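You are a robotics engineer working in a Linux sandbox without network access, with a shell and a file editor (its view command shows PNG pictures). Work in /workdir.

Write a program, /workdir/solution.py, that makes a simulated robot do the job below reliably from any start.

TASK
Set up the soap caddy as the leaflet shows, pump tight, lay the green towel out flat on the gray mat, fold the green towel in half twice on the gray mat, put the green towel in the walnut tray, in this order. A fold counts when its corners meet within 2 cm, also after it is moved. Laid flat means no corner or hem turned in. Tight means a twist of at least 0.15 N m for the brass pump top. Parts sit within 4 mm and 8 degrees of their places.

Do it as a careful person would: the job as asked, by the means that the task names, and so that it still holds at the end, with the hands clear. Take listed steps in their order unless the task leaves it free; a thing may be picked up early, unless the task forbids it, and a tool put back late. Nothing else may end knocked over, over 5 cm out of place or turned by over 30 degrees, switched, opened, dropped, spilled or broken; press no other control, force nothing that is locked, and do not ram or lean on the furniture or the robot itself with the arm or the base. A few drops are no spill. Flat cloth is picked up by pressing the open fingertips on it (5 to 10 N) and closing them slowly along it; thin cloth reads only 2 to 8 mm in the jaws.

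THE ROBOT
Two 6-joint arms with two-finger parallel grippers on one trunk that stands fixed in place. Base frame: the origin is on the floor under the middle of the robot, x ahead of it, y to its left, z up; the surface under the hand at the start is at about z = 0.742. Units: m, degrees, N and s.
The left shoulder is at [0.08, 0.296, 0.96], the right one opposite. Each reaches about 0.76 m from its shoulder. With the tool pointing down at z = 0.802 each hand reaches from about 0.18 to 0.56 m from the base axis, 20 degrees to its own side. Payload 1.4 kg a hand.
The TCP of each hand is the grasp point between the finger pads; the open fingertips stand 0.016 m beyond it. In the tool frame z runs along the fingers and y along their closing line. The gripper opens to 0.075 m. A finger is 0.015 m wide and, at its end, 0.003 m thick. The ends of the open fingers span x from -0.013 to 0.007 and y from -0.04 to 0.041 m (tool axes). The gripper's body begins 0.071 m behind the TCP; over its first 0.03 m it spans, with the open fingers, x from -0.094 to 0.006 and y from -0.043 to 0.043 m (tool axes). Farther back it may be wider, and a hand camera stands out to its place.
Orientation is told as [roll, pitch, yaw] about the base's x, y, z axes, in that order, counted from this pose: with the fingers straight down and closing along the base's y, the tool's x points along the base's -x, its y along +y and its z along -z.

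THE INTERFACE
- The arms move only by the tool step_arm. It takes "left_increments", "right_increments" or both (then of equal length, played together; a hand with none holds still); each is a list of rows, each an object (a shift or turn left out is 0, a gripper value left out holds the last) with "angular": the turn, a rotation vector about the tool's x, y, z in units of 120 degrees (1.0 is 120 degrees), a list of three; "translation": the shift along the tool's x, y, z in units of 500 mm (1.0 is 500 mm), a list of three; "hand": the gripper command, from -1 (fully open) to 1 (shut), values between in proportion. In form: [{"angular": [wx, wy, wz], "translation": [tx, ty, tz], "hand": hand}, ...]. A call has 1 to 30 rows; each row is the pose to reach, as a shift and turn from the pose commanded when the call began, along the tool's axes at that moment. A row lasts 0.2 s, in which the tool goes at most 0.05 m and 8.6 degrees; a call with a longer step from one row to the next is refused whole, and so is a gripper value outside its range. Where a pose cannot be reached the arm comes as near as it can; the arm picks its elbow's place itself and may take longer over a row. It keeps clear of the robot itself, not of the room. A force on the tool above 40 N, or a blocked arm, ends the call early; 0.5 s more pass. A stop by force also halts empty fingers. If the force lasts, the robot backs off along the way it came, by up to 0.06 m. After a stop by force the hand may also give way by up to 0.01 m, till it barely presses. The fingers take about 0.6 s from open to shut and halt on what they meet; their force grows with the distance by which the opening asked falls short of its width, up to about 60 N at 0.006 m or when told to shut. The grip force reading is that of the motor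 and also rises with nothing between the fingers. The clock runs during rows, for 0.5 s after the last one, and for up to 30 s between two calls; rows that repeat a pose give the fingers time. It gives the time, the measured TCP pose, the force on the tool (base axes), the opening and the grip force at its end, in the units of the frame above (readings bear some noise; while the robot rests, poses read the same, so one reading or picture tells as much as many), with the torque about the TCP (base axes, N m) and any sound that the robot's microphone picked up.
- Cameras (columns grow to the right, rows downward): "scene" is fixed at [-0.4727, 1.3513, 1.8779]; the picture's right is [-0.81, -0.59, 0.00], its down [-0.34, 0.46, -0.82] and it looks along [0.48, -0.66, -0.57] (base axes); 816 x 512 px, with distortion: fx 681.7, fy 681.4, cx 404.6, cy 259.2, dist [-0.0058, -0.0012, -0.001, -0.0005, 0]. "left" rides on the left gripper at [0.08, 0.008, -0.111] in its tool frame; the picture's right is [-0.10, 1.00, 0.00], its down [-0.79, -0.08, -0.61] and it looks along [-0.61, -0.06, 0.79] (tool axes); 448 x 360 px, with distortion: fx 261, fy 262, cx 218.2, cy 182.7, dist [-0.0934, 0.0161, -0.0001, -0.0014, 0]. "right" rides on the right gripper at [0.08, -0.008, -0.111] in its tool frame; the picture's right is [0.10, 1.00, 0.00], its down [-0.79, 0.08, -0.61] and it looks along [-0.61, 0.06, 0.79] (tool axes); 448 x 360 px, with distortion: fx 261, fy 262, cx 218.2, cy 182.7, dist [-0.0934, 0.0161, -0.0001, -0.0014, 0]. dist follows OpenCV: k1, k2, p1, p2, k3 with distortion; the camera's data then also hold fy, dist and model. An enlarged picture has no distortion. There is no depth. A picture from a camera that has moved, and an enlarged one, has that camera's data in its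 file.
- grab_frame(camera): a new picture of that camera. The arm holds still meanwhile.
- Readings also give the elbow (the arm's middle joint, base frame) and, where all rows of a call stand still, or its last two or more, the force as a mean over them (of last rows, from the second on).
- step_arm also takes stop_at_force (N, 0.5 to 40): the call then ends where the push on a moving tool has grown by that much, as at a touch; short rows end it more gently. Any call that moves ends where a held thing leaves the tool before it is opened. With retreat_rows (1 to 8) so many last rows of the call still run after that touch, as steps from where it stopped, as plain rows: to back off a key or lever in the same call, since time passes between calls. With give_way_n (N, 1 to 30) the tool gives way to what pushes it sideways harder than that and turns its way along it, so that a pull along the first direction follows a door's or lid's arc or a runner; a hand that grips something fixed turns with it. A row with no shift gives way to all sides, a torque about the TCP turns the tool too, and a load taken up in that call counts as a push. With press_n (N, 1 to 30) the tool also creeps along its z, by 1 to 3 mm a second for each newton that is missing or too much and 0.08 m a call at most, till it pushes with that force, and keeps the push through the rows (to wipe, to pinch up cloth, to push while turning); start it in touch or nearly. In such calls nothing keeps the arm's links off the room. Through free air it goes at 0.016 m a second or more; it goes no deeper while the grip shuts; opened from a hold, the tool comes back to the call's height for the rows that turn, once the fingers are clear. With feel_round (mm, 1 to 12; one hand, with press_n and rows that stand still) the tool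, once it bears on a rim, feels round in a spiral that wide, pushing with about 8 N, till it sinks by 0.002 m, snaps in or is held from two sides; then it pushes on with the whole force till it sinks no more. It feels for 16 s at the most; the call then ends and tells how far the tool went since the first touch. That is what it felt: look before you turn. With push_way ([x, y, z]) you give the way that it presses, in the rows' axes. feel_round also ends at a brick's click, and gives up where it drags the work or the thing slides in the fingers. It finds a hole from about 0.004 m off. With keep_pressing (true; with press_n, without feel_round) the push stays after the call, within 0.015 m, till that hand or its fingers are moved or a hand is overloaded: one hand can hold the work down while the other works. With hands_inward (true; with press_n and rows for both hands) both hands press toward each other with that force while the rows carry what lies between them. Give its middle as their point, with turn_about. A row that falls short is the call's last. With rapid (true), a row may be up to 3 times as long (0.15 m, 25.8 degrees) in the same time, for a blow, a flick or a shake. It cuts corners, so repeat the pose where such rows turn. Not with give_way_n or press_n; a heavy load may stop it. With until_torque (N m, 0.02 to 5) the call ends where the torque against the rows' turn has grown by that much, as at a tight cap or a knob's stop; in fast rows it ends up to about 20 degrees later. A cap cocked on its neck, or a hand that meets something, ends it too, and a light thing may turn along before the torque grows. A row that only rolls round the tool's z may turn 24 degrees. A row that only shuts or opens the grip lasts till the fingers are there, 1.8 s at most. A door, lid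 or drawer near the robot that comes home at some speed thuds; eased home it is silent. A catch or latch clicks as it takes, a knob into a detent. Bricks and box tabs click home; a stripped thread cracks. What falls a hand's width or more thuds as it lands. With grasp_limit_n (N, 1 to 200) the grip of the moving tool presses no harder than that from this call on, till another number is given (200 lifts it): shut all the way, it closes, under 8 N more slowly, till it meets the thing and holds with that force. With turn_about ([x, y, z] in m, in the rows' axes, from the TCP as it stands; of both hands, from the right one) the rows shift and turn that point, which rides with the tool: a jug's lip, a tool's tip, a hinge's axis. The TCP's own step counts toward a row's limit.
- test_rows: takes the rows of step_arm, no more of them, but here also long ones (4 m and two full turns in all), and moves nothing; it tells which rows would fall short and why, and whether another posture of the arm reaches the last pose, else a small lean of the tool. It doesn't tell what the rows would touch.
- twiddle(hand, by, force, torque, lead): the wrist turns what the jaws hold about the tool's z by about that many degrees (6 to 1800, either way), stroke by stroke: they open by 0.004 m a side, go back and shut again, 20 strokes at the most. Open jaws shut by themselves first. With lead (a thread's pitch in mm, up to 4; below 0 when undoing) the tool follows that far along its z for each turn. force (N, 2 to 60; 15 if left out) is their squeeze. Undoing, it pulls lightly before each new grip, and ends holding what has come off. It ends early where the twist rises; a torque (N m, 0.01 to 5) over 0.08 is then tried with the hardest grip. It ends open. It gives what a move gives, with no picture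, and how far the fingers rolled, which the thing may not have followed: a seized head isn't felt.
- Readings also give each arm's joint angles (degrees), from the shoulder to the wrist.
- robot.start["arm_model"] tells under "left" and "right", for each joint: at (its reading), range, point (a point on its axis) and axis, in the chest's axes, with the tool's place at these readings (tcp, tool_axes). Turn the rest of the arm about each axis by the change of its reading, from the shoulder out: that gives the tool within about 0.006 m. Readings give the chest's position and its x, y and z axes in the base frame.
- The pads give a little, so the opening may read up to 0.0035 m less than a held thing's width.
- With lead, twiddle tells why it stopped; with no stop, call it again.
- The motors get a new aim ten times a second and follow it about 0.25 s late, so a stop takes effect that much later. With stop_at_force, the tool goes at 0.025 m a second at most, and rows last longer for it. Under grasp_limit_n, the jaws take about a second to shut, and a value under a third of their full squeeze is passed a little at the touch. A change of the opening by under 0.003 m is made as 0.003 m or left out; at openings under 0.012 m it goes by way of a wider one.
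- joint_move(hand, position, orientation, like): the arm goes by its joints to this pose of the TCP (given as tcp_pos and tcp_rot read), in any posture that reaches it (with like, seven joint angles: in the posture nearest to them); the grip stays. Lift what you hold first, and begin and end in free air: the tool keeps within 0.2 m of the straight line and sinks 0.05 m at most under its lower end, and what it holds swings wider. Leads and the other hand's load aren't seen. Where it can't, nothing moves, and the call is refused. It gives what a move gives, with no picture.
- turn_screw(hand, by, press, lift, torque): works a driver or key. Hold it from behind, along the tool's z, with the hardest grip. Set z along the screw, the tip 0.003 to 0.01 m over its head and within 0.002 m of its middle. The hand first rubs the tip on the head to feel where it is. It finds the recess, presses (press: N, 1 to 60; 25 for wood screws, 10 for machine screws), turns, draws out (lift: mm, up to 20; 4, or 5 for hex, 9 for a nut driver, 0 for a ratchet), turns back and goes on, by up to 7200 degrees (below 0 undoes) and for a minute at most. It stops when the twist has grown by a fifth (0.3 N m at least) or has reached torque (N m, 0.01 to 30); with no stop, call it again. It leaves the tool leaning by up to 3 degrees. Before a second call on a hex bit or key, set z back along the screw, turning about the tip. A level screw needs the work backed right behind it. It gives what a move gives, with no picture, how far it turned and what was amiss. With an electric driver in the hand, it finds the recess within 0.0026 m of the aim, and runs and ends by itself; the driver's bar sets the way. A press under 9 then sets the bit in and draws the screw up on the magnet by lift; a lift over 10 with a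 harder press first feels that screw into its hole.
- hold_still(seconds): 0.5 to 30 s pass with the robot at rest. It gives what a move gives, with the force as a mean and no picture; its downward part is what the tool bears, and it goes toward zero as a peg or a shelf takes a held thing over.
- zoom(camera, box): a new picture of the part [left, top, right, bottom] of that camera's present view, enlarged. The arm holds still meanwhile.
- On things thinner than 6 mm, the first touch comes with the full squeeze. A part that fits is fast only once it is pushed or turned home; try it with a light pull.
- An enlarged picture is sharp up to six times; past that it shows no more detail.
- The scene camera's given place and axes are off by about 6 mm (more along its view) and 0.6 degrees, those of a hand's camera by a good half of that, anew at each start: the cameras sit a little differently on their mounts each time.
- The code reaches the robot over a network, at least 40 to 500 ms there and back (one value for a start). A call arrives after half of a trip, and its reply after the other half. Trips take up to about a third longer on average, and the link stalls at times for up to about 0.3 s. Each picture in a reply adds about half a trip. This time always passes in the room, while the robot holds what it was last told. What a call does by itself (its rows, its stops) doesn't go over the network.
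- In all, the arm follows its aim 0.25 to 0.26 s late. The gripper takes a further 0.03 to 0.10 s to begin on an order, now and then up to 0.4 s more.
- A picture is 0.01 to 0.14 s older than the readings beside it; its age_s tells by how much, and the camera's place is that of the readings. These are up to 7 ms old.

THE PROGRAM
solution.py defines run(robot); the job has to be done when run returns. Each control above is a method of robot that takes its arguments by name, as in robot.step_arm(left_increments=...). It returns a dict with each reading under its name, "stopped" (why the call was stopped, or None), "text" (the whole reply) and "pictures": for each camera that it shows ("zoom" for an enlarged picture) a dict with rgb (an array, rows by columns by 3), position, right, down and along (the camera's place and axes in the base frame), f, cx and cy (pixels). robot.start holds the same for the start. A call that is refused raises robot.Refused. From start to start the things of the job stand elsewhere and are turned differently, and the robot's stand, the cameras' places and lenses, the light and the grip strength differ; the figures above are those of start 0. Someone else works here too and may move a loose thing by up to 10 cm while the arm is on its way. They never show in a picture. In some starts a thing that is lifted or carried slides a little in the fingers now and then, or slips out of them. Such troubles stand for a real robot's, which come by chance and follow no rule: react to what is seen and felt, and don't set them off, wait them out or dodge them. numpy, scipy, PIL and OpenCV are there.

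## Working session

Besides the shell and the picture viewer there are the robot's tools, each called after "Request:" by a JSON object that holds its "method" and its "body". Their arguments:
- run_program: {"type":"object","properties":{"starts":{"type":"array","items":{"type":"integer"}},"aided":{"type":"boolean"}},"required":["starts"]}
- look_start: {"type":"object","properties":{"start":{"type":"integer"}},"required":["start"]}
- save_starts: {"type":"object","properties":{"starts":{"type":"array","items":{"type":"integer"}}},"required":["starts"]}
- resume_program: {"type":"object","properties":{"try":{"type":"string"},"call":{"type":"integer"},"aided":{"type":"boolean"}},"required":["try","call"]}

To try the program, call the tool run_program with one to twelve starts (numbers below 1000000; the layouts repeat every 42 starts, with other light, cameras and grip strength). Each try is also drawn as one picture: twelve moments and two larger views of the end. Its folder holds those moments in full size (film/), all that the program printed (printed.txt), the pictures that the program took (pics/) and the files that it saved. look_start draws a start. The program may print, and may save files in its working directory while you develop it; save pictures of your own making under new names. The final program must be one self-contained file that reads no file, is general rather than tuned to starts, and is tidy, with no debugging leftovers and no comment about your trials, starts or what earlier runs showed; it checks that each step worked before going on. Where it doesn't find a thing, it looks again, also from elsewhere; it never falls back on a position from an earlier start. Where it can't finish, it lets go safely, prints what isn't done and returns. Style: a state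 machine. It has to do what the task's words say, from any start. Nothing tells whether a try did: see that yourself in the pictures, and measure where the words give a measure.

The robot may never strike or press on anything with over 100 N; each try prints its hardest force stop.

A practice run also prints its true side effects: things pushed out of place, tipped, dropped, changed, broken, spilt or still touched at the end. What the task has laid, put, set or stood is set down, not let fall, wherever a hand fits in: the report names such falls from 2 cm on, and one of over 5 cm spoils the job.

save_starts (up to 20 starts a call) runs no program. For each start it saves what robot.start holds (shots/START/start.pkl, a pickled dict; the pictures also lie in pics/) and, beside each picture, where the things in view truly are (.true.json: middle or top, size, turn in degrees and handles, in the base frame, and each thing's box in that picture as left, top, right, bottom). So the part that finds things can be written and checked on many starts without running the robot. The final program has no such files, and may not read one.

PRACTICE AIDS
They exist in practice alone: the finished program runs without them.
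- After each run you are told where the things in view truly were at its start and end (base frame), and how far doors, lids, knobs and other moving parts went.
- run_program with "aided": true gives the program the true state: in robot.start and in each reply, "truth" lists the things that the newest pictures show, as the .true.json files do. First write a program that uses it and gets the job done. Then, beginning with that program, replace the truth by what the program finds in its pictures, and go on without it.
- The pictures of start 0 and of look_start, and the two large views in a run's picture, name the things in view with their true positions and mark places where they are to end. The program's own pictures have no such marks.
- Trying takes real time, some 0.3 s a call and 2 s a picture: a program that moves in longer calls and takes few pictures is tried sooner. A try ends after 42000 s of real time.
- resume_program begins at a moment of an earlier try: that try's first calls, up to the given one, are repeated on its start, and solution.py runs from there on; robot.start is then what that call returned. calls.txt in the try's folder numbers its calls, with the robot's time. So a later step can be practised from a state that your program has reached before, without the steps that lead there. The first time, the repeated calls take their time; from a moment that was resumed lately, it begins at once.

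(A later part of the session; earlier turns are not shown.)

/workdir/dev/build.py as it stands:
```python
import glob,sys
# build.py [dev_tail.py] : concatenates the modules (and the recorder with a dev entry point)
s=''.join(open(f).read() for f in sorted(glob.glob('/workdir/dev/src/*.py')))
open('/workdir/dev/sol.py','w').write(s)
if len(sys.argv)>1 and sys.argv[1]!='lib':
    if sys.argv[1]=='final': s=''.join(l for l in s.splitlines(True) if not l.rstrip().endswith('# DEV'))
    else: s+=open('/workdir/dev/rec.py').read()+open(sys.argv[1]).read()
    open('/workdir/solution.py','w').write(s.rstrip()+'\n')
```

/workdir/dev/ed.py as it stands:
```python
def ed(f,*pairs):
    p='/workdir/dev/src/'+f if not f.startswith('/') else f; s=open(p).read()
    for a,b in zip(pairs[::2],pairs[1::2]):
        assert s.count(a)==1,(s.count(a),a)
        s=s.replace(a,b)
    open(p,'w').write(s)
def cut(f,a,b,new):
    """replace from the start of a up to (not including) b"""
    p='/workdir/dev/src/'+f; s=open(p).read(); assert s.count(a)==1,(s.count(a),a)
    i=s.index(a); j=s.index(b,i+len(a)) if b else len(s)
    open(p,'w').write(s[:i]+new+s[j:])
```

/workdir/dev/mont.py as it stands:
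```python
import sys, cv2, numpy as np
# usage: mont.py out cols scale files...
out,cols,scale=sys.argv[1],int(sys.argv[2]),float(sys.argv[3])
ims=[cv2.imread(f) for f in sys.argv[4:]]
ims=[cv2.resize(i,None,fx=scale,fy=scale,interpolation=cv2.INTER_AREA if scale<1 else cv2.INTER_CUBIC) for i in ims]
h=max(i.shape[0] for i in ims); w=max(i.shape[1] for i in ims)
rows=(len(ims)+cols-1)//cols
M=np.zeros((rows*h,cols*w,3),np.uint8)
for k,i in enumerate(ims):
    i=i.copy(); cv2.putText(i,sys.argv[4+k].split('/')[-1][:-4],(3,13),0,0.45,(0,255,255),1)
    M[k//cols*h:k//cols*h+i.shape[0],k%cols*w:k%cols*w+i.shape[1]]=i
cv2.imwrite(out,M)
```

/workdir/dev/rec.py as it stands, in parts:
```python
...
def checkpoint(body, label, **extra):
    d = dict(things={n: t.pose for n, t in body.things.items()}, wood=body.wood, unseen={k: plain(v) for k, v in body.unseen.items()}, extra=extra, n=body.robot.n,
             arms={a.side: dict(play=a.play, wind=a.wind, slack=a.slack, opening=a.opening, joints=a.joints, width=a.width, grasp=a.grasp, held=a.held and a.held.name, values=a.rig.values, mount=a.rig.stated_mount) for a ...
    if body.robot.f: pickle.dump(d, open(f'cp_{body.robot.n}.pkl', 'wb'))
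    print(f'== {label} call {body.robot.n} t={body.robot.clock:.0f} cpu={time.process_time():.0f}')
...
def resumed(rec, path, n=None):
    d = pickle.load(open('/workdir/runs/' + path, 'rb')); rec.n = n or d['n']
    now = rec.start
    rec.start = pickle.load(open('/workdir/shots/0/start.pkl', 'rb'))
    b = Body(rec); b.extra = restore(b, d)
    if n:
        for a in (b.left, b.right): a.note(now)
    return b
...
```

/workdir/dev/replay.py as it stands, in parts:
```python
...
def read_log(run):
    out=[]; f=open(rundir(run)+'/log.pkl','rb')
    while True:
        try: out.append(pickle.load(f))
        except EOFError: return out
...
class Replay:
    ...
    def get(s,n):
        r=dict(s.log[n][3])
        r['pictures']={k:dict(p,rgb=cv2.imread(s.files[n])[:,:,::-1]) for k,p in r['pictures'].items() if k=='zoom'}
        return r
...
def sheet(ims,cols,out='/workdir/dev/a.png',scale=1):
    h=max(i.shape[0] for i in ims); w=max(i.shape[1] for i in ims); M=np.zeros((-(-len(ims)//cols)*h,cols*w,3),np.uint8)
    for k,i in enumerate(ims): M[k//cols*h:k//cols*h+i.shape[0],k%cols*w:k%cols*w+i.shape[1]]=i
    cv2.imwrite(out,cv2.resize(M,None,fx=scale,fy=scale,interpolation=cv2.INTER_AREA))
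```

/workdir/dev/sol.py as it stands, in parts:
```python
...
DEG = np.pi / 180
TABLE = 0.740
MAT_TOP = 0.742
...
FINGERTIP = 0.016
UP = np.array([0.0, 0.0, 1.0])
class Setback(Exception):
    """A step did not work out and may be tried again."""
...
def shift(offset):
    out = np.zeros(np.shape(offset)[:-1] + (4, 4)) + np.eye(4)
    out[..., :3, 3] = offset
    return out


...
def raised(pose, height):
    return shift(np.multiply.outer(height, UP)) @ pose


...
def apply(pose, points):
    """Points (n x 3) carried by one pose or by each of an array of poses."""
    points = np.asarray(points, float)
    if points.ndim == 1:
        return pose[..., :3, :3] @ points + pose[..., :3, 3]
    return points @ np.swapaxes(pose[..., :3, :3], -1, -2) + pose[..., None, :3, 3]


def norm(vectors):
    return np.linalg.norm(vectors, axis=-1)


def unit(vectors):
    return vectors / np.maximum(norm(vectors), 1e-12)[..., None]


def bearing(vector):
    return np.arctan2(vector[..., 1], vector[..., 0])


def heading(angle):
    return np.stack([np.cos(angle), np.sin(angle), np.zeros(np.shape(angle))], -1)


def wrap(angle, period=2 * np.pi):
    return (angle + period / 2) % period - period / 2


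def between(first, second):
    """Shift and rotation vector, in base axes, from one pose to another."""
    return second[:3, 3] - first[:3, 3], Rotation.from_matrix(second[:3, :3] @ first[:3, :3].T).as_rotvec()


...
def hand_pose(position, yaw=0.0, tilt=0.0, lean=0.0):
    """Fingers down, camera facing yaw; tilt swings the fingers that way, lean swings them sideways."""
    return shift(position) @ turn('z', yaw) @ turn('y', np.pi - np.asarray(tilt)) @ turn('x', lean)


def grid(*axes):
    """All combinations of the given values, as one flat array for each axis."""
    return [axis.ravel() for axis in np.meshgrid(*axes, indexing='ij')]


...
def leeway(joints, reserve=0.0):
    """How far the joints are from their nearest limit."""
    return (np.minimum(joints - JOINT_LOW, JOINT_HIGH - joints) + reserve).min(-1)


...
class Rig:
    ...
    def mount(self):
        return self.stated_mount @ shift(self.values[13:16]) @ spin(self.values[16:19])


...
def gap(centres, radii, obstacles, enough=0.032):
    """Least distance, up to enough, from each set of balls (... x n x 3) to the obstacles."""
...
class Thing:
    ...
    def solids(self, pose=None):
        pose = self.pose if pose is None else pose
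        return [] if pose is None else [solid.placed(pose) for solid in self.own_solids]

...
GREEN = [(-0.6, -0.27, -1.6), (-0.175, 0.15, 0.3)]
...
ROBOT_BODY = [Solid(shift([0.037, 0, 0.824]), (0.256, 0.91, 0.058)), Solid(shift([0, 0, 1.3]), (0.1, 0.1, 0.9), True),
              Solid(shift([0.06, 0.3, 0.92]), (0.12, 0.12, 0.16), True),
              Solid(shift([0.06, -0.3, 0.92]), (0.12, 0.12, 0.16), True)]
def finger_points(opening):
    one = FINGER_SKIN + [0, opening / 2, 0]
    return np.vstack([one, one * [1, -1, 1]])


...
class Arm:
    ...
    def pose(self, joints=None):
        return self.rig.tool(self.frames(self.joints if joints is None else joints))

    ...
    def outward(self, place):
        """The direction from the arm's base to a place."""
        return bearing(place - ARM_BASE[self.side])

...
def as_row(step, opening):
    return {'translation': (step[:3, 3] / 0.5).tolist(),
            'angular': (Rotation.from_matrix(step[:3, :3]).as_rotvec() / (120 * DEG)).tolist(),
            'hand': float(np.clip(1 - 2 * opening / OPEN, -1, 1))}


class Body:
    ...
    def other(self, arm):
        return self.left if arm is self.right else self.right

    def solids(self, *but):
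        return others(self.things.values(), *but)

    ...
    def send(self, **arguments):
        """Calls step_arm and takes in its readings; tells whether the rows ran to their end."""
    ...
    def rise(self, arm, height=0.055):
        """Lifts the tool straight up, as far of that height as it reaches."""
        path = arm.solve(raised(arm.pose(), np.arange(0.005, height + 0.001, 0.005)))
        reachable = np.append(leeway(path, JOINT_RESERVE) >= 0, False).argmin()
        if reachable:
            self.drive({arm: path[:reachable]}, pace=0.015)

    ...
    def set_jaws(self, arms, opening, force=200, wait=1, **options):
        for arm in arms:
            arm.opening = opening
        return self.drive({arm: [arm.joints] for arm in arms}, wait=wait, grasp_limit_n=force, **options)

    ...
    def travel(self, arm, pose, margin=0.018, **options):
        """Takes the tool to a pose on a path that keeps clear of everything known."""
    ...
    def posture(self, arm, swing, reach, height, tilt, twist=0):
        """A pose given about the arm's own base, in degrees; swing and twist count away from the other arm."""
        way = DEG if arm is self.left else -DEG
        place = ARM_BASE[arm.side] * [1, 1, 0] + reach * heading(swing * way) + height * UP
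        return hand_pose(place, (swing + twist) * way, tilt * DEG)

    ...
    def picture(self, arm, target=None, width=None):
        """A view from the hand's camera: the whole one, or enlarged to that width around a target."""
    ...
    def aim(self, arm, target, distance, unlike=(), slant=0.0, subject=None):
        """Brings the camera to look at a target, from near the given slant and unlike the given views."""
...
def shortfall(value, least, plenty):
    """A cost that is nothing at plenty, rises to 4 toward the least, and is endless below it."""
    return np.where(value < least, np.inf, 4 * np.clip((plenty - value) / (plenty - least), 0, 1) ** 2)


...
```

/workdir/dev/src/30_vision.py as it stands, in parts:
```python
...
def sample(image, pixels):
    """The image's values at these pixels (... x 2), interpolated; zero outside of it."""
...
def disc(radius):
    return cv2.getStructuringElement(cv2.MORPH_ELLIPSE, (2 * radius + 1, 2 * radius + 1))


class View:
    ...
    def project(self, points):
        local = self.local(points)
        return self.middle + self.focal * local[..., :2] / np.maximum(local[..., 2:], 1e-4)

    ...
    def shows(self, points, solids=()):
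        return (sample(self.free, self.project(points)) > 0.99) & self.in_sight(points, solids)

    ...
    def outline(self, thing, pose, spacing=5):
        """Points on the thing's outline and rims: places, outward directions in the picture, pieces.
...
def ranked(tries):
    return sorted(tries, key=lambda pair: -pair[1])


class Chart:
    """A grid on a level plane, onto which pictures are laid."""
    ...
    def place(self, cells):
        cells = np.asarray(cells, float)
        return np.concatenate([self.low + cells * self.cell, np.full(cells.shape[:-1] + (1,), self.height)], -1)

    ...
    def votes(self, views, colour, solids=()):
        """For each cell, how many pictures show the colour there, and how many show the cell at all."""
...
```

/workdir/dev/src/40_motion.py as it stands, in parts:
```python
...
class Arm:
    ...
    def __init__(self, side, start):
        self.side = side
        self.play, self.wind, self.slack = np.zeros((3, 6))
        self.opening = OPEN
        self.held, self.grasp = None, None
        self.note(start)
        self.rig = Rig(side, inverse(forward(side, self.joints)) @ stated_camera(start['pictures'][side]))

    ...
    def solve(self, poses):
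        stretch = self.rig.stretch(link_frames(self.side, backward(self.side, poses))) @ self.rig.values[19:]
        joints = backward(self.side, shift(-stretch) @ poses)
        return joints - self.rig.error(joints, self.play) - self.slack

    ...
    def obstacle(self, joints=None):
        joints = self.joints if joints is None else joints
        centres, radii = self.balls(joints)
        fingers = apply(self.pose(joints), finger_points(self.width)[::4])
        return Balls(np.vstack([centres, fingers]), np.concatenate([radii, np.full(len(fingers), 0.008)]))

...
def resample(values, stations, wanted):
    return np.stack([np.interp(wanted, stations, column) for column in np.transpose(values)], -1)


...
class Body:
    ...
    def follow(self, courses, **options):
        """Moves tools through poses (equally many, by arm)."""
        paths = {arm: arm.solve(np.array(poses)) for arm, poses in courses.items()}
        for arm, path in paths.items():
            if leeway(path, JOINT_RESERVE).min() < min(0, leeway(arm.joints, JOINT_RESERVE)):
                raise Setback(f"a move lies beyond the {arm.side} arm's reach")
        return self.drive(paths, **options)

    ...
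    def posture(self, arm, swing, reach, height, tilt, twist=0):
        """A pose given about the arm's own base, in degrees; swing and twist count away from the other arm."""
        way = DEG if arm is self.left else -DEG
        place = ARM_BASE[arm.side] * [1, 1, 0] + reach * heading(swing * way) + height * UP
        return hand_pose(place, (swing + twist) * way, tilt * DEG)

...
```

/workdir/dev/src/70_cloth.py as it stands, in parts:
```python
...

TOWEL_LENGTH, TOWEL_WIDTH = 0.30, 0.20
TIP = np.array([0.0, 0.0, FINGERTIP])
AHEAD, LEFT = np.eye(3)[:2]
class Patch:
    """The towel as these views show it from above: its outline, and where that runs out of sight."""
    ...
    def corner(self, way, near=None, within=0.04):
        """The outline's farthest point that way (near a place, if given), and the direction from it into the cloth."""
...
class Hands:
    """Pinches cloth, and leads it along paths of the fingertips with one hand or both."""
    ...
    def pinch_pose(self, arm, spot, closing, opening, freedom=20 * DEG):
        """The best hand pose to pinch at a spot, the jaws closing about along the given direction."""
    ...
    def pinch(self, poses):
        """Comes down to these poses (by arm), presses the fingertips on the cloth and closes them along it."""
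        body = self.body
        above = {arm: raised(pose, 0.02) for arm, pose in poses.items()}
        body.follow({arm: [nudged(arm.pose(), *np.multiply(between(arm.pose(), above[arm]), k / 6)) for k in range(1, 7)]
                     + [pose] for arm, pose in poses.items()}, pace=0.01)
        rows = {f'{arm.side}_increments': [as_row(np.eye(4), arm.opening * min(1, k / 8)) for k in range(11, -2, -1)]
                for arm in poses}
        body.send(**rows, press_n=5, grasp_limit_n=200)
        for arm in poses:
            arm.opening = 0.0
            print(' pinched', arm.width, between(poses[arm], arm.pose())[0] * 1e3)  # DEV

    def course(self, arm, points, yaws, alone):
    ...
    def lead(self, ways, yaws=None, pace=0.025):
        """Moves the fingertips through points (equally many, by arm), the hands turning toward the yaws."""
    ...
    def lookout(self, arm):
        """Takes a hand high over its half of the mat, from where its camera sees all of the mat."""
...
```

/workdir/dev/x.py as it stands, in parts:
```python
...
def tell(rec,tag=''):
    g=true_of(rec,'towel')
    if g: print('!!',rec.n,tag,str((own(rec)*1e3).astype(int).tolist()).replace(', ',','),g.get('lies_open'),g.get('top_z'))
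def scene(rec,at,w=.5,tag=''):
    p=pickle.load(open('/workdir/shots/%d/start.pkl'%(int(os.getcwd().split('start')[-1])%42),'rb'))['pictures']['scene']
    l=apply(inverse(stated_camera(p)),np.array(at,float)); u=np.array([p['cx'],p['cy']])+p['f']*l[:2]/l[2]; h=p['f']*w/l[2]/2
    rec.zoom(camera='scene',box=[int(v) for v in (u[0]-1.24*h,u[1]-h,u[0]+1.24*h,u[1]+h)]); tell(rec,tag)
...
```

```bash
cd /workdir/dev; export OMP_NUM_THREADS=1; python - <<'E'
from ed import *
ed('70_cloth.py','TOWEL_LENGTH, TOWEL_WIDTH = 0.30, 0.20','TOWEL_LENGTH, TOWEL_WIDTH = 0.35, 0.25',
"""        rows = {f'{arm.side}_increments': [as_row(np.eye(4), arm.opening * min(1, k / 8)) for k in range(11, -2, -1)]
                for arm in poses}
        body.send(**rows, press_n=5, grasp_limit_n=200)
        for arm in poses:
            arm.opening = 0.0
""","""        rows = {f'{arm.side}_increments': [as_row(np.eye(4), arm.opening * min(1, k / 8)) for k in range(11, -2, -1)]
                for arm in poses}
        if not body.send(**rows, press_n=5, grasp_limit_n=200):
            body.set_jaws(poses, 0.0, wait=3)
        for arm in poses:
            arm.opening = 0.0
""")
E
cat > t_c.py <<'E'
def main(rec):
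    st=int(os.getcwd().split('start')[-1])
    b=resumed(rec,f'028_start{st}/cp_68.pkl'); R,L=b.right,b.left; h=Hands(b); m=b.things['mat'].pose[:3,3]+.002*UP
    side={L:1,R:-1}
    look=lambda *arms: Patch([h.lookout(a) for a in arms],m,b.solids()+ROBOT_BODY)
    away=lambda a: b.travel(a,b.posture(a,25,.26,.99,10))
    def grab(arm,patch,way,near=None):
        tip,inward=patch.corner(way,near,.08); spot=tip+.018*inward; spot[2]=MAT_TOP
        P=h.pinch_pose(arm,spot,np.cross(UP,inward),.05,40*DEG); arm.opening=.05; b.travel(arm,raised(P,.06)); h.pinch({arm:P})
    def release(*arms):
        b.set_jaws(arms,.045,wait=3)
        for a in arms: b.rise(a)
    V=[]
    for d in (.32,.3):
        b.aim(R,m+[.17,-.37,0],d,V,25*DEG); V.append(b.picture(R))
    p=Patch(V,m+[.17,-.37,0],b.solids()+ROBOT_BODY,TABLE+.02); tell(rec,str(p.middle*1e3))
    spot=p.middle-.02*heading(R.outward(p.middle)); spot[2]=TABLE+.012
    P=h.pinch_pose(R,spot,heading(R.outward(spot)+np.pi/2),.07); R.opening=.07; b.travel(R,raised(P,.09)); h.pinch({R:P})
    away(L)
    h.lead({R:[spot+[-.03,0,.2],m+[0,-.22,.36],m+[0,-.15,.3],m+[0,.1,.06],m+[0,.17,.02]]},{R:45*DEG}); release(R)
    p=look(R,L); scene(rec,m,.45,'fetched')
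    arm=R; away(L); grab(R,p,-LEFT)
    for k in range(3):
        s=side[arm]; o=b.other(arm)
        h.lead({arm:m+[[-.03,.08*s,.2],[-.05,-.05*s,.41],[-.05,-.16*s,.41]]},{arm:-50*DEG*s})
        h.lead({arm:m+[[-.05,-.1*s,.36],[-.04,.16*s,.12],[-.04,.2*s,.1]]},{arm:-70*DEG*s})
        p=look(o); ln=norm(p.corner(-s*LEFT)[0]-apply(arm.pose(),TIP)); scene(rec,m,.45,'len %.3f'%ln); grab(o,p,-s*LEFT)
        if ln>.36: break
        release(arm); away(arm); arm=o
    checkpoint(b,'diag')
    def lay(W,d,yaw):
        W=np.array([[x,0,z] for x,z in W]); h.lead({L:m+W+d*LEFT,R:m+W-d*LEFT},yaw and {L:-yaw*DEG,R:yaw*DEG})
    lay([(-.03,.12),(0,.23),(.14,.23)],.19,50); scene(rec,m+[.1,0,.1])
    lay([(.1,.18),(-.05,.04),(-.11,.015)],.19,70)
    release(R); p=look(R); scene(rec,m,.45,'tri'); checkpoint(b,'tri')
    grab(R,p,unit(np.array([1,-.2,0])),m+[.09,-.07,0]); checkpoint(b,'edge')
    a,c=apply(L.pose(),TIP),apply(R.pose(),TIP); print('!! apart',norm(a-c))
    h.lead({L:[a+.1*UP],R:[c+.1*UP]})
    lay([(-.05,.27),(-.16,.27)],.158,10); scene(rec,m+[-.1,0,.1])
    lay([(-.11,.215),(.07,.04),(.12,.012),(.122,.003)],.158,10); scene(rec,m,.45,'laid'); checkpoint(b,'laid')
    release(L,R); p=look(L,R); scene(rec,m,.45,'flat'); checkpoint(b,'flat')
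E
cat x.py t_c.py > /tmp/t.py; python build.py /tmp/t.py
```

```text
(no output)
```

Request:
{"method": "resume_program", "body": {"try": "028_start0", "call": 68, "aided": true}}

```text
start 0: the program ran to its end; ended at 227 s after 54 calls; force stops 0; side effects: none; picture: runs/031_start0/film.png
truly, at the start (base frame, m): square soap bottle middle [0.246, 0.501, 0.785], turned -20.0 degrees; votive candle middle [0.324, 0.486, 0.765], turned -176.0 degrees; soap dish middle [0.208, 0.345, 0.749], turned -14.0 degrees; guest soap middle [0.222, 0.265, 0.751], turned 6.0 degrees; brass pump top middle [0.443, 0.532, 0.755], turned -149.0 degrees; green towel middle [0.533, -0.331, 0.759], its own corners [[0.515, -0.233, 0.743], [0.481, -0.344, 0.743], [0.479, -0.415, 0.763], [0.588, -0.232, 0.743]], 34% lying open; gray mat top [0.355, 0.005, 0.742], turned -90.0 degrees; walnut tray top [0.293, -0.38, 0.746], turned -101.0 degrees; marble soap caddy middle [0.35, 0.31, 0.751], turned -90.0 degrees; pump stand middle [0.399, 0.433, 0.76], turned -90.0 degrees; soap caddy leaflet middle [0.685, 0.189, 0.873], turned -96.0 degrees; walnut tray middle [0.293, -0.38, 0.751], turned -101.0 degrees
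truly, at the end (base frame, m): square soap bottle middle [0.246, 0.501, 0.785], turned -20.0 degrees; votive candle middle [0.324, 0.486, 0.765], turned -176.0 degrees; soap dish middle [0.208, 0.345, 0.749], turned -14.0 degrees; guest soap middle [0.222, 0.265, 0.751], turned 6.0 degrees; brass pump top middle [0.443, 0.532, 0.755], turned -149.0 degrees; green towel middle [0.446, 0.018, 0.753], its own corners [[0.477, 0.225, 0.752], [0.52, -0.116, 0.748], [0.279, -0.119, 0.76], [0.433, 0.004, 0.745]], 46% lying open; gray mat top [0.355, 0.005, 0.742], turned -90.0 degrees; walnut tray top [0.293, -0.38, 0.746], turned -101.0 degrees; marble soap caddy middle [0.35, 0.31, 0.751], turned -90.0 degrees; walnut tray middle [0.293, -0.38, 0.751], turned -101.0 degrees; pump stand middle [0.399, 0.433, 0.76], turned -90.0 degrees; soap caddy leaflet middle [0.685, 0.189, 0.873], turned -96.0 degrees
!! 72 [ 540.7 -335.   760. ] [[515,-233,743],[481,-344,743],[479,-415,763],[588,-232,743]] 0.34 0.796
!! 86 fetched [[306,95,745],[373,110,758],[405,15,745],[343,216,744]] 0.29 0.799
!! 95 len 0.389 [[313,199,756],[275,-64,745],[301,-204,840],[326,17,745]] 0.44 0.853
!! 100  [[479,213,961],[502,-78,793],[480,-196,968],[514,81,789]] 0.21 0.988
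!! 106 tri [[239,214,765],[423,-75,752],[219,-206,753],[439,68,745]] 0.51 0.778
!! apart 0.282797477486464
!! 112  [[170,152,1010],[226,-134,1016],[176,-154,798],[216,-43,929]] 0.18 1.041
!! 114 laid [[454,160,751],[507,-139,748],[265,-151,759],[427,-36,746]] 0.42 0.777
!! 122 flat [[477,225,752],[520,-116,748],[279,-119,760],[433,4,745]] 0.46 0.78
```

```bash
cd /workdir/dev; export OMP_NUM_THREADS=1; grep -v '!!' ../runs/031_start0/out.txt; cat > zq.py <<'E'
# zq.py cols scale run[:first-last] ... -> a.png, scene zooms only
from replay import *
ims=[]
for a in sys.argv[3:]:
    run,rg=(a+':0-9999').split(':')[:2]; r=Replay(run); lo,hi=map(int,rg.split('-'))
    for n,f in r.files.items():
        if lo<=n<=hi and r.log[n][2]['camera']=='scene':
            im=cv2.imread(f); im=cv2.resize(im,(round(im.shape[1]*360/im.shape[0]),360),interpolation=cv2.INTER_AREA)[:,50:-50].copy(); cv2.putText(im,str(n),(3,22),0,.8,(0,0,255),2); ims.append(im)
sheet(ims,int(sys.argv[1]),scale=float(sys.argv[2]))
E
python zq.py 4 0.8 031_start0
```

```text
pinch right [ 520.7 -333.5  752. ] 0.0 -4 5
   [75] stopped in row 9 (right hand): the held thing left the tool; the commanded pose is now the measured one
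 pinched 0.0138 [4.9 5.1 9.6]
pinch right [420.5  34.5 742. ] 0.1 67 10
 pinched 0.0043 [4.4 6.6 4.2]
pinch left [316.5 177.9 742. ] 0.3 -77 0
 pinched 0.0041 [0.3 2.  2.9]
== diag call 98 t=179 cpu=4
== tri call 106 t=193 cpu=5
pinch right [403.8 -54.1 742. ] 0.2 0 0
 pinched 0.0032 [-0.3  2.6  3.5]
== edge call 109 t=206 cpu=5
== laid call 114 t=216 cpu=5
== flat call 122 t=226 cpu=6
```

View /workdir/dev/a.png

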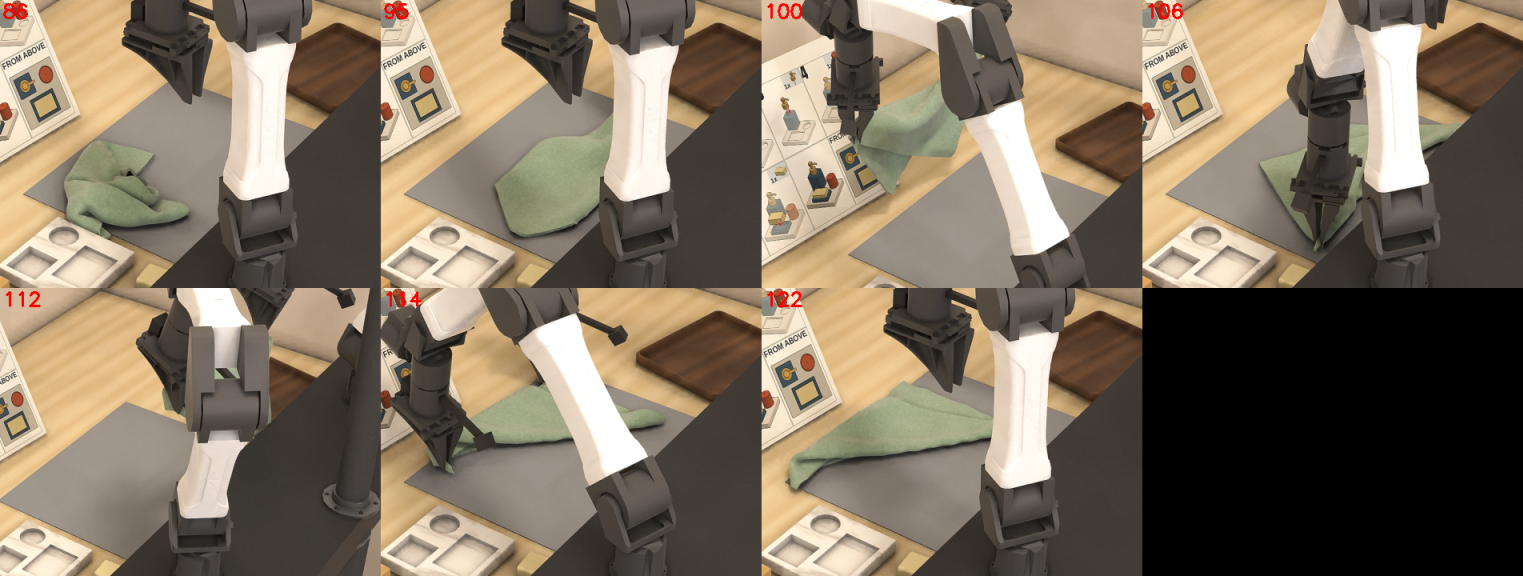

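```bash
cd /workdir/dev; export OMP_NUM_THREADS=1; python mont.py a.png 3 2 ../runs/031_start0/patch_*.png ../runs/030_start0/patch_0111.png
```

```text
(no output)
```

View /workdir/dev/a.png

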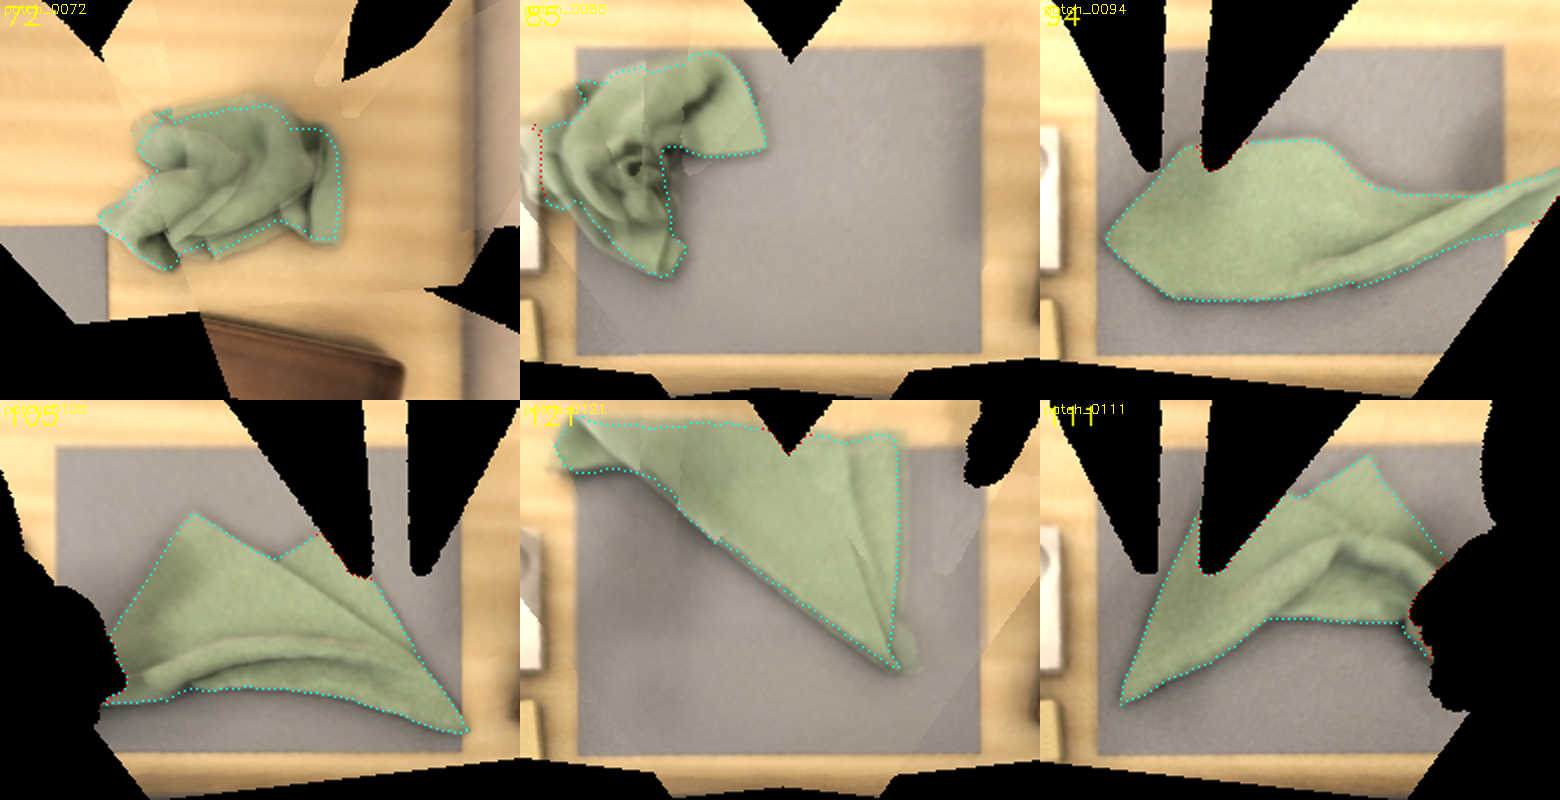

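```bash
cd /workdir/dev; export OMP_NUM_THREADS=1; cat lg.py; python - <<'E'
from replay import *
for n,name,kw,r in read_log('031_start0'):
    if n>=112:
        t=[t for t in r.get('truth') or [] if 'towel' in t['name']]
        print(n,name,[ (k[0],len(v)) for k,v in kw.items() if 'incr' in k],r.get('left_tcp_pos'),r.get('left_tcp_rot'),r.get('left_grip_width'),r.get('right_tcp_pos'),t and t[0]['own_corners'][:2])
E
ls ../runs/031_start0/pics | grep png | tail -22 | tr '\n' ' '; ls ../runs/031_start0/film
```

```text
import pickle,numpy as np,sys
np.set_printoptions(precision=1,suppress=True,linewidth=200)
def load(p):
    f=open(p,'rb'); out=[]
    try:
        while 1: out.append(pickle.load(f))
    except EOFError: return out
def log(run): return {n:(name,kw,q) for n,name,kw,q in load(f'/workdir/runs/{run}/log.pkl')}
def fits(run): return load(f'/workdir/runs/{run}/fits.pkl')
def tr(q,name): return next((t for t in q.get('truth') or [] if t['name'].endswith(name)),None)
112 zoom [] None None None None [[0.17, 0.152, 1.011], [0.226, -0.134, 1.016]]
113 step_arm [('l', 17), ('r', 17)] [0.4753, 0.1577, 0.7647] [-5.8, -12.7, -8.8] 0.0041 [0.4829, -0.1391, 0.765] [[0.453, 0.16, 0.751], [0.507, -0.139, 0.748]]
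114 zoom [] None None None None [[0.454, 0.16, 0.751], [0.507, -0.139, 0.748]]
115 step_arm [('l', 4), ('r', 4)] [0.478, 0.2015, 0.7619] [1.1, -11.2, -6.1] 0.0445 [0.4759, -0.1821, 0.7589] [[0.466, 0.212, 0.746], [0.52, -0.116, 0.748]]
116 step_arm [('l', 5)] [0.4712, 0.2029, 0.8103] [1.5, -9.3, -6.2] 0.0445 [0.4759, -0.1821, 0.7589] [[0.477, 0.225, 0.752], [0.52, -0.116, 0.748]]
117 step_arm [('r', 5)] [0.4712, 0.203, 0.8102] [1.5, -9.3, -6.2] 0.0445 [0.4646, -0.1879, 0.8062] [[0.477, 0.225, 0.752], [0.52, -0.116, 0.748]]
118 step_arm [('l', 8)] [0.2592, 0.1415, 0.987] [-0.6, -0.4, 1.3] 0.0196 [0.4646, -0.1879, 0.8061] [[0.477, 0.225, 0.752], [0.52, -0.116, 0.748]]
119 zoom [] None None None None [[0.477, 0.225, 0.752], [0.52, -0.116, 0.748]]
120 step_arm [('r', 7)] [0.2588, 0.1415, 0.987] [-0.5, -0.4, 1.2] 0.0196 [0.2611, -0.1397, 0.9712] [[0.477, 0.225, 0.752], [0.52, -0.116, 0.748]]
121 zoom [] None None None None [[0.477, 0.225, 0.752], [0.52, -0.116, 0.748]]
122 zoom [] None None None None [[0.477, 0.225, 0.752], [0.52, -0.116, 0.748]]
083_zoom.png 085_zoom.png 087_zoom.png 102_zoom.png 104_zoom.png 105_zoom.png 115_zoom.png 116_zoom.png 123_zoom.png 128_zoom.png 130_zoom.png 137_zoom.png 139_zoom.png 145_zoom.png 147_zoom.png 148_zoom.png 00_109s.png
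01_117s.png
02_124s.png
03_132s.png
04_141s.png
05_149s.png
06_172s.png
07_183s.png
08_193s.png
09_206s.png
10_218s.png
11_227s.png
```

```bash
cd /workdir/dev; export OMP_NUM_THREADS=1; cat > src/70_cloth.py <<'E'
# ---------------------------------------------------------------- handling cloth

TOWEL_LENGTH, TOWEL_WIDTH = 0.35, 0.25
TOWEL_DIAGONAL = np.hypot(TOWEL_LENGTH, TOWEL_WIDTH)
TIP = np.array([0.0, 0.0, FINGERTIP])
AHEAD, LEFT = np.eye(3)[:2]
BITE = 0.018


class Patch:
    """The towel as these views show it from above: its outline, and where that runs out of sight."""
    CELL = 0.002

    def __init__(self, views, middle, solids, height=MAT_TOP + 0.004):
        self.views, self.solids = views, solids
        self.chart = Chart(middle[:2] - 0.4, middle[:2] + 0.4, height, self.CELL)
        total, count = self.chart.votes(views, GREEN, solids)
        green = cv2.morphologyEx(np.uint8((count > 0) & (total > 0.6 * count)), cv2.MORPH_OPEN, disc(1))
        green = cv2.morphologyEx(green, cv2.MORPH_CLOSE, disc(3))
        rings = cv2.findContours(green, cv2.RETR_EXTERNAL, cv2.CHAIN_APPROX_NONE)[0]
        ring = max(rings, key=cv2.contourArea, default=np.zeros((3, 1, 2), np.int32))
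        self.area = cv2.contourArea(ring) * self.CELL ** 2
        self.outline = self.chart.place(ring[:, 0])
        self.inside = self.chart.points[cv2.drawContours(np.zeros_like(green), [ring], 0, 1, -1) > 0]
        self.middle = self.inside.mean(0)
        self.unsure = self.outline[cv2.dilate(np.uint8(count == 0), disc(3))[ring[:, 0, 1], ring[:, 0, 0]] > 0]

    def corner(self, way, near=None, within=0.04):
        """The outline's farthest point that way (near a place, if given), and the direction from it into the cloth."""
        reach = self.outline @ way
        if near is not None:
            reach -= 10 * np.maximum(norm((self.outline - near)[:, :2]) - within, 0)
        tip = self.outline[reach > reach.max() - 0.0015]
        tip = tip[norm(tip - self.outline[reach.argmax()]) < 0.015].mean(0)
        inside = self.inside - tip
        return tip, unit(inside[norm(inside) < 0.04].sum(0))

    def corners(self):
        """All sharp corners of the outline."""
        before, after = (unit(np.roll(self.outline, k, 0) - self.outline) for k in (14, -14))
        sharpness = norm(before + after) * np.sign(np.cross(before, after)[:, 2])
        found = []
        while sharpness.max() > 0.85:
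            best = sharpness.argmax()
            found.append(self.corner(-unit(before[best] + after[best]), self.outline[best], 0.01))
            sharpness[norm(self.outline - self.outline[best]) < 0.035] = 0
        return found

    def hem(self, start, end):
        """From 0 to 1: how plainly an edge of cloth runs all the way from one place to another."""
        across = np.cross(UP, unit(end - start)) * np.arange(-0.012, 0.0121, 0.001)[:, None]
        strip = np.linspace(start, end, 200)[20:-20, None] + across
        total, count = np.zeros((2, 160))
        for view in self.views:
            light = np.log(sample(view.rgb, view.project(strip)) + 4)
            contrast = norm(np.diff(cv2.GaussianBlur(light, (0, 0), 0.7, sigmaY=3), axis=1)).max(1)
            seen = view.shows(strip, self.solids).all(1)
            total, count = total + seen * np.minimum(contrast / 0.025, 1), count + seen
        return (total / np.maximum(count, 1)).sum() / max((count > 0).sum(), 1)


def hand_yaw(arm):
    return bearing(arm.pose()[:3, 1]) - np.pi / 2


def fingertips(arm):
    return apply(arm.pose(), TIP)


class Hands:
    """Pinches cloth, and leads it along paths of the fingertips with one hand or both."""

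    def __init__(self, body):
        self.body = body

    def strain(self, arm, poses, opening, shun_other=True):
        """The cost of each of these hand poses in reach and room."""
        joints = arm.solve(poses)
        cost = shortfall(leeway(joints), -DEG, 12 * DEG)
        obstacles = self.body.obstacles(arm)[:None if shun_other else -1]
        some = np.isfinite(cost)
        room = arm.room(joints[some], obstacles, finger_points(opening)[::2] - [0, 0, 0.012])
        cost[some] += shortfall(room, 0.0, 0.012)
        return cost

    def poise(self, arm, spot, yaws, opening=0.05, height=0.06):
        """Brings the open hand over a spot, turned about to one of the yaws; gives the pose to pinch in."""
        yaw, swerve, tilt = grid(yaws, np.arange(-60, 61, 5) * DEG, np.arange(-30, 51, 5) * DEG)
        poses = hand_pose(spot, yaw + swerve, tilt) @ shift(-TIP)
        cost = self.strain(arm, poses, opening) + self.strain(arm, raised(poses, height), opening)
        cost += 3 * tilt ** 2 + 3 * swerve ** 2 + 0.3 * wrap(yaw - arm.outward(spot)) ** 2
        if not np.isfinite(cost.min()):
            raise Setback(f'the {arm.side} hand cannot get at the towel')
        k = cost.argmin(); print('pinch', arm.side, spot * 1e3, round(cost.min(), 1), wrap(np.array([yaw[k], swerve[k], tilt[k]])) / DEG)  # DEV
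        arm.opening = opening
        self.body.travel(arm, raised(poses[cost.argmin()], height))
        return poses[cost.argmin()]

    def poise_at_corner(self, arm, corner, yaw=None):
        tip, inward = corner
        spot = np.append((tip + BITE * inward)[:2], MAT_TOP)
        return self.poise(arm, spot, bearing(inward) + np.array([0, np.pi]) if yaw is None else [yaw])

    def pinch(self, poses):
        """Comes down to these poses (by arm), presses the fingertips on the cloth and closes them along it."""
        body = self.body
        for height in (0.015, 0.0):
            body.follow({arm: [raised(pose, height)] for arm, pose in poses.items()}, pace=0.01)
        rows = {f'{arm.side}_increments': [as_row(np.eye(4), arm.opening * min(1, k / 8)) for k in range(11, -2, -1)]
                for arm in poses}
        if not body.send(**rows, press_n=5, grasp_limit_n=200):
            body.set_jaws(poses, 0.0, wait=3)
        for arm in poses:
            arm.opening = 0.0
            print(' pinched', arm.width, between(poses[arm], arm.pose())[0] * 1e3)  # DEV

    def course(self, arm, points, yaws, alone):
        """Hand poses along a path of the fingertips: steady, upright and near the yaws, as far as reach and room let."""
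        swerve, tilt = grid(np.arange(-60, 61, 15) * DEG, np.arange(-30, 81, 10) * DEG)
        poses = hand_pose(points[:, None], yaws[:, None] + swerve, tilt) @ shift(-TIP)
        costs = self.strain(arm, poses, 0.005, alone) + tilt ** 2 + swerve ** 2
        before, total, trail = arm.pose()[None], np.zeros(1), []
        for row, cost in zip(poses, costs):
            steps = total + 8 * cdist(row[:, :3, :3].reshape(-1, 9), before[:, :3, :3].reshape(-1, 9)) ** 2
            before, total = row, steps.min(1) + cost
            trail.append(steps.argmin(1))
        if not np.isfinite(total.min()):
            raise Setback(f'the {arm.side} hand cannot lead the towel there')
        chosen = [total.argmin()]
        for previous in trail[:0:-1]:
            chosen.append(previous[chosen[-1]])
        return poses[np.arange(len(points)), chosen[::-1]]

    def lead(self, ways, yaws=None, pace=0.025):
        """Moves the fingertips through points (equally many, by arm), the hands turning toward the yaws."""
        corners = {arm: np.vstack([fingertips(arm), way]) for arm, way in ways.items()}
        lengths = np.max([norm(np.diff(points, axis=0)) for points in corners.values()], 0)
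        moments = np.concatenate([k + np.linspace(0, 1, int(length / 0.03) + 2)[1:] for k, length in enumerate(lengths)])
        courses = {}
        for arm, points in corners.items():
            turns = hand_yaw(arm) + np.linspace(0, wrap(yaws[arm] - hand_yaw(arm)) if yaws else 0, len(moments))
            courses[arm] = self.course(arm, resample(points, range(len(points)), moments), turns, len(ways) == 1)
        if len(ways) == 2:
            for poses in zip(*courses.values()):
                one, other = (arm.obstacle(arm.solve(pose)) for arm, pose in zip(courses, poses))
                if gap(one.centres, one.radii, [other]) < 0.005:
                    raise Setback('the hands would meet')
        if not self.body.follow(courses, pace=pace) or min(arm.width for arm in ways) < 0.0008:
            raise Setback('the towel is not in the jaws')
        for arm in ways if len(ways) == 2 else ():
            self.note_pull(arm, courses[arm][-1])

    def note_pull(self, arm, goal):
        """Taut cloth holds a hand back from its goal; the next move must not add that to the command again."""
        away = unit(fingertips(arm) - fingertips(self.body.other(arm)))
        behind = max(between(arm.pose(), goal)[0] @ away, 0.0)
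        print(' pull', arm.side, round(behind * 1e3, 1))  # DEV
        arm.wind = arm.wind + arm.solve(shift(behind * away) @ arm.pose()) - arm.solve(arm.pose())

    def let_go(self, arms, opening=0.045):
        self.body.set_jaws(arms, opening, wait=3)
        for arm in arms:
            self.body.rise(arm)

    def stand_by(self, arm):
        self.body.travel(arm, self.body.posture(arm, 25, 0.26, 0.99, 10))

    def lookout(self, arm, upward=0.0):
        """A view of the mat from high over the hand's half of it."""
        mat = self.body.things['mat'].pose[:3, 3]
        height, tilt = grid(np.arange(0.28, 0.43, 0.01), np.arange(0, 31, 5) * DEG)
        eyes = mat + np.stack([-0.16 - height * np.tan(tilt + 3 * DEG), 0.15 * arm.way + 0 * tilt, height], -1)
        poses = hand_pose(eyes, 0, tilt + upward) @ shift(-arm.rig.mount()[:3, 3])
        arm.opening = 0.015
        self.body.travel(arm, poses[(self.strain(arm, poses, 0.02) + tilt - 8 * height).argmin()])
        return self.body.picture(arm)


E
python - <<'E'
from ed import *
ed('40_motion.py',"        self.side = side\n        self.play,","        self.side, self.way = side, 1 if side == 'left' else -1\n        self.play,",
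"        way = DEG if arm is self.left else -DEG\n","        way = arm.way * DEG\n")
E
cat > x2.py <<'E'
class X:
    def __init__(s,rec,cp,n=None):
        s.rec=rec; s.b=b=resumed(rec,cp,n); s.R,s.L=b.right,b.left; s.h=Hands(b); s.m=b.things['mat'].pose[:3,3]+.002*UP; s.both=(s.L,s.R)
    def look(s,*arms):
        V=[s.h.lookout(a) for a in arms or s.both]; p=Patch(V,s.m,s.b.solids()+ROBOT_BODY)
        if len(p.unsure) and not arms: p=Patch(V+[s.h.lookout(a,20*DEG) for a in s.both],s.m,s.b.solids()+ROBOT_BODY)
        return p
    def lay(s,W,d,yaw=None,**k):
        W=np.array([[x,0,z] for x,z in W]); s.h.lead({a:s.m+W+d*a.way*LEFT for a in s.both},yaw is not None and {a:a.way*yaw*DEG for a in s.both},**k)
        return norm(fingertips(s.L)-fingertips(s.R))
    def edges(s,p):
        out=[]
        for c in itertools.combinations(p.corners(),2):
            c=sorted(c,key=lambda e:-e[0][1]); ln=norm(c[0][0]-c[1][0])
            if abs(ln-.34)<.04: out.append((c,p.hem(c[0][0],c[1][0]))); print('!! edge',c[0][0]*1e3,c[1][0]*1e3,round(ln,3),round(out[-1][1],2))
        return ranked(out)
    def relay(s,p,c):
        h=s.h; normal=np.cross(c[0][0]-c[1][0],UP); way=np.sign((c[0][0]-p.middle)@normal)
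        h.pinch({a:h.poise_at_corner(a,e,bearing(normal)+a.way*way*35*DEG) for a,e in zip(s.both,c)})
        h.lead({a:[fingertips(a)+.08*UP] for a in s.both})
        s.lay([(0,.25)],.15,way*20); ln=s.lay([(-.16*way,.27)],.168); scene(s.rec,s.m+[-.1*way,0,.1],.5,'hang %.3f'%ln)
        s.lay([(-.11*way,.215),(.07*way,.04),(.11*way,.012),(.112*way,.003)],ln/2-.001,way*35); tell(s.rec,'laid'); checkpoint(s.b,'laid')
        h.let_go(s.both); p=s.look(); scene(s.rec,s.m,.45,'flat'); checkpoint(s.b,'flat'); return p
E
cat > t_c.py <<'E'
def main(rec):
    x=X(rec,'031_start0/cp_98.pkl'); h,m=x.h,x.m
    ln=x.lay([(-.03,.12),(0,.23),(.14,.23)],.208,-50); tell(rec,'diag %.3f'%ln)
    x.lay([(.1,.18),(-.05,.04),(-.095,.006)],ln/2,-70)
    h.let_go(x.both); p=x.look(); scene(rec,m,.45,'tri'); checkpoint(x.b,'tri')
    p=x.relay(p,x.edges(p)[0][0])
    E=x.edges(p); p=x.relay(p,min(E,key=lambda e:e[0][0][0][0]+e[0][1][0][0])[0]); x.edges(p)
E
cat x.py x2.py t_c.py > /tmp/t.py; python build.py /tmp/t.py
```

```text
(no output)
```

Request:
{"method": "resume_program", "body": {"try": "031_start0", "call": 98, "aided": true}}

```text
start 0: the program ran to its end; ended at 285 s after 54 calls; force stops 0; side effects: none; picture: runs/032_start0/film.png
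truly, at the start (base frame, m): square soap bottle middle [0.246, 0.501, 0.785], turned -20.0 degrees; votive candle middle [0.324, 0.486, 0.765], turned -176.0 degrees; soap dish middle [0.208, 0.345, 0.749], turned -14.0 degrees; guest soap middle [0.222, 0.265, 0.751], turned 6.0 degrees; brass pump top middle [0.443, 0.532, 0.755], turned -149.0 degrees; green towel middle [0.533, -0.331, 0.759], its own corners [[0.515, -0.233, 0.743], [0.481, -0.344, 0.743], [0.479, -0.415, 0.763], [0.588, -0.232, 0.743]], 34% lying open; gray mat top [0.355, 0.005, 0.742], turned -90.0 degrees; walnut tray top [0.293, -0.38, 0.746], turned -101.0 degrees; marble soap caddy middle [0.35, 0.31, 0.751], turned -90.0 degrees; pump stand middle [0.399, 0.433, 0.76], turned -90.0 degrees; soap caddy leaflet middle [0.685, 0.189, 0.873], turned -96.0 degrees; walnut tray middle [0.293, -0.38, 0.751], turned -101.0 degrees
truly, at the end (base frame, m): square soap bottle middle [0.246, 0.501, 0.785], turned -20.0 degrees; votive candle middle [0.324, 0.486, 0.765], turned -176.0 degrees; soap dish middle [0.208, 0.345, 0.749], turned -14.0 degrees; guest soap middle [0.222, 0.265, 0.751], turned 6.0 degrees; brass pump top middle [0.443, 0.532, 0.755], turned -149.0 degrees; green towel middle [0.345, -0.002, 0.748], its own corners [[0.25, 0.173, 0.745], [0.263, -0.175, 0.745], [0.421, -0.184, 0.745], [0.407, 0.172, 0.745]], 74% lying open; gray mat top [0.355, 0.005, 0.742], turned -90.0 degrees; walnut tray top [0.293, -0.38, 0.746], turned -101.0 degrees; marble soap caddy middle [0.35, 0.31, 0.751], turned -90.0 degrees; walnut tray middle [0.293, -0.38, 0.751], turned -101.0 degrees; pump stand middle [0.399, 0.433, 0.76], turned -90.0 degrees
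!! 99 diag 0.408 [[479,229,961],[516,-72,806],[480,-212,968],[523,73,801]] 0.17 0.989
!! 108 tri [[253,228,758],[436,-67,752],[247,-215,754],[447,67,745]] 0.58 0.765
!! edge [254.6 220.9 746. ] [438.9 -78.1 746. ] 0.351 0.61
!! edge [447.6  67.9 746. ] [ 250.6 -211.1  746. ] 0.342 0.98
!! 117 hang 0.307 [[207,188,802],[201,-165,801],[209,-150,1032],[213,159,1028]] 0.19 1.036
!! 118 laid [[265,179,745],[293,-175,745],[474,-155,770],[481,164,761]] 0.8 0.777
!! 130 flat [[280,182,745],[292,-173,745],[471,-181,766],[497,161,750]] 0.83 0.769
!! edge [496.9 159.9 746. ] [ 485.6 -199.5  746. ] 0.36 1.0
!! edge [263.6 179.2 746. ] [ 279.6 -175.5  746. ] 0.355 1.0
!! 139 hang 0.315 [[510,161,1006],[520,-171,1014],[543,-172,837],[559,181,836]] 0.22 1.027
!! 140 laid [[252,158,756],[255,-167,759],[421,-185,745],[406,171,745]] 0.7 0.77
!! 152 flat [[250,173,745],[263,-175,745],[421,-184,745],[407,172,745]] 0.74 0.76
!! edge [435.6 175.2 746. ] [ 437.6 -185.5  746. ] 0.361 0.68
!! edge [242.6 166.4 746. ] [ 247.6 -169.5  746. ] 0.336 1.0
```

```bash
cd /workdir/dev; export OMP_NUM_THREADS=1; grep -v '!!' ../runs/032_start0/out.txt | tr '\n' ';' | cut -c1-1500; python zq.py 5 0.8 032_start0; cp a.png b.png; python mont.py a.png 3 2 ../runs/032_start0/patch_*.png; python mont.py a.png 1 0.8 b.png a.png
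```

```text
 pull left 2.5; pull right 5.3; pull left 5.2; pull right 6.9;== tri call 108 t=196 cpu=2;pinch left [429.7  65.8 742. ] 0.1 [-0.2  0.   0. ];pinch right [ 257.5 -194.5  742. ] 1.3 [-70.2  10.  -15. ]; pinched 0.0026 [-0.8 -7.5  4.8]; pinched 0.0075 [ 4.8 12.1  1. ]; pull left 0.0; pull right 1.4; pull left 0.8; pull right 3.1; pull left 14.2; pull right 13.4; pull left 3.0; pull right 0.5;== laid call 118 t=225 cpu=2;== flat call 130 t=237 cpu=5;pinch left [274.9 165.2 742. ] 0.0 [-32.4   0.    0. ];pinch right [ 290.4 -161.1  742. ] 0.0 [37.6  0.   0. ]; pinched 0.0044 [ -3.9 -10.    4. ]; pinched 0.0071 [-5.1  8.4  4.4]; pull left 3.0; pull right 0.6; pull left 4.4; pull right 0.4; pull left 11.7; pull right 8.9; pull left 7.7; pull right 8.7;== laid call 140 t=271 cpu=6;== flat call 152 t=283 cpu=9;;
```

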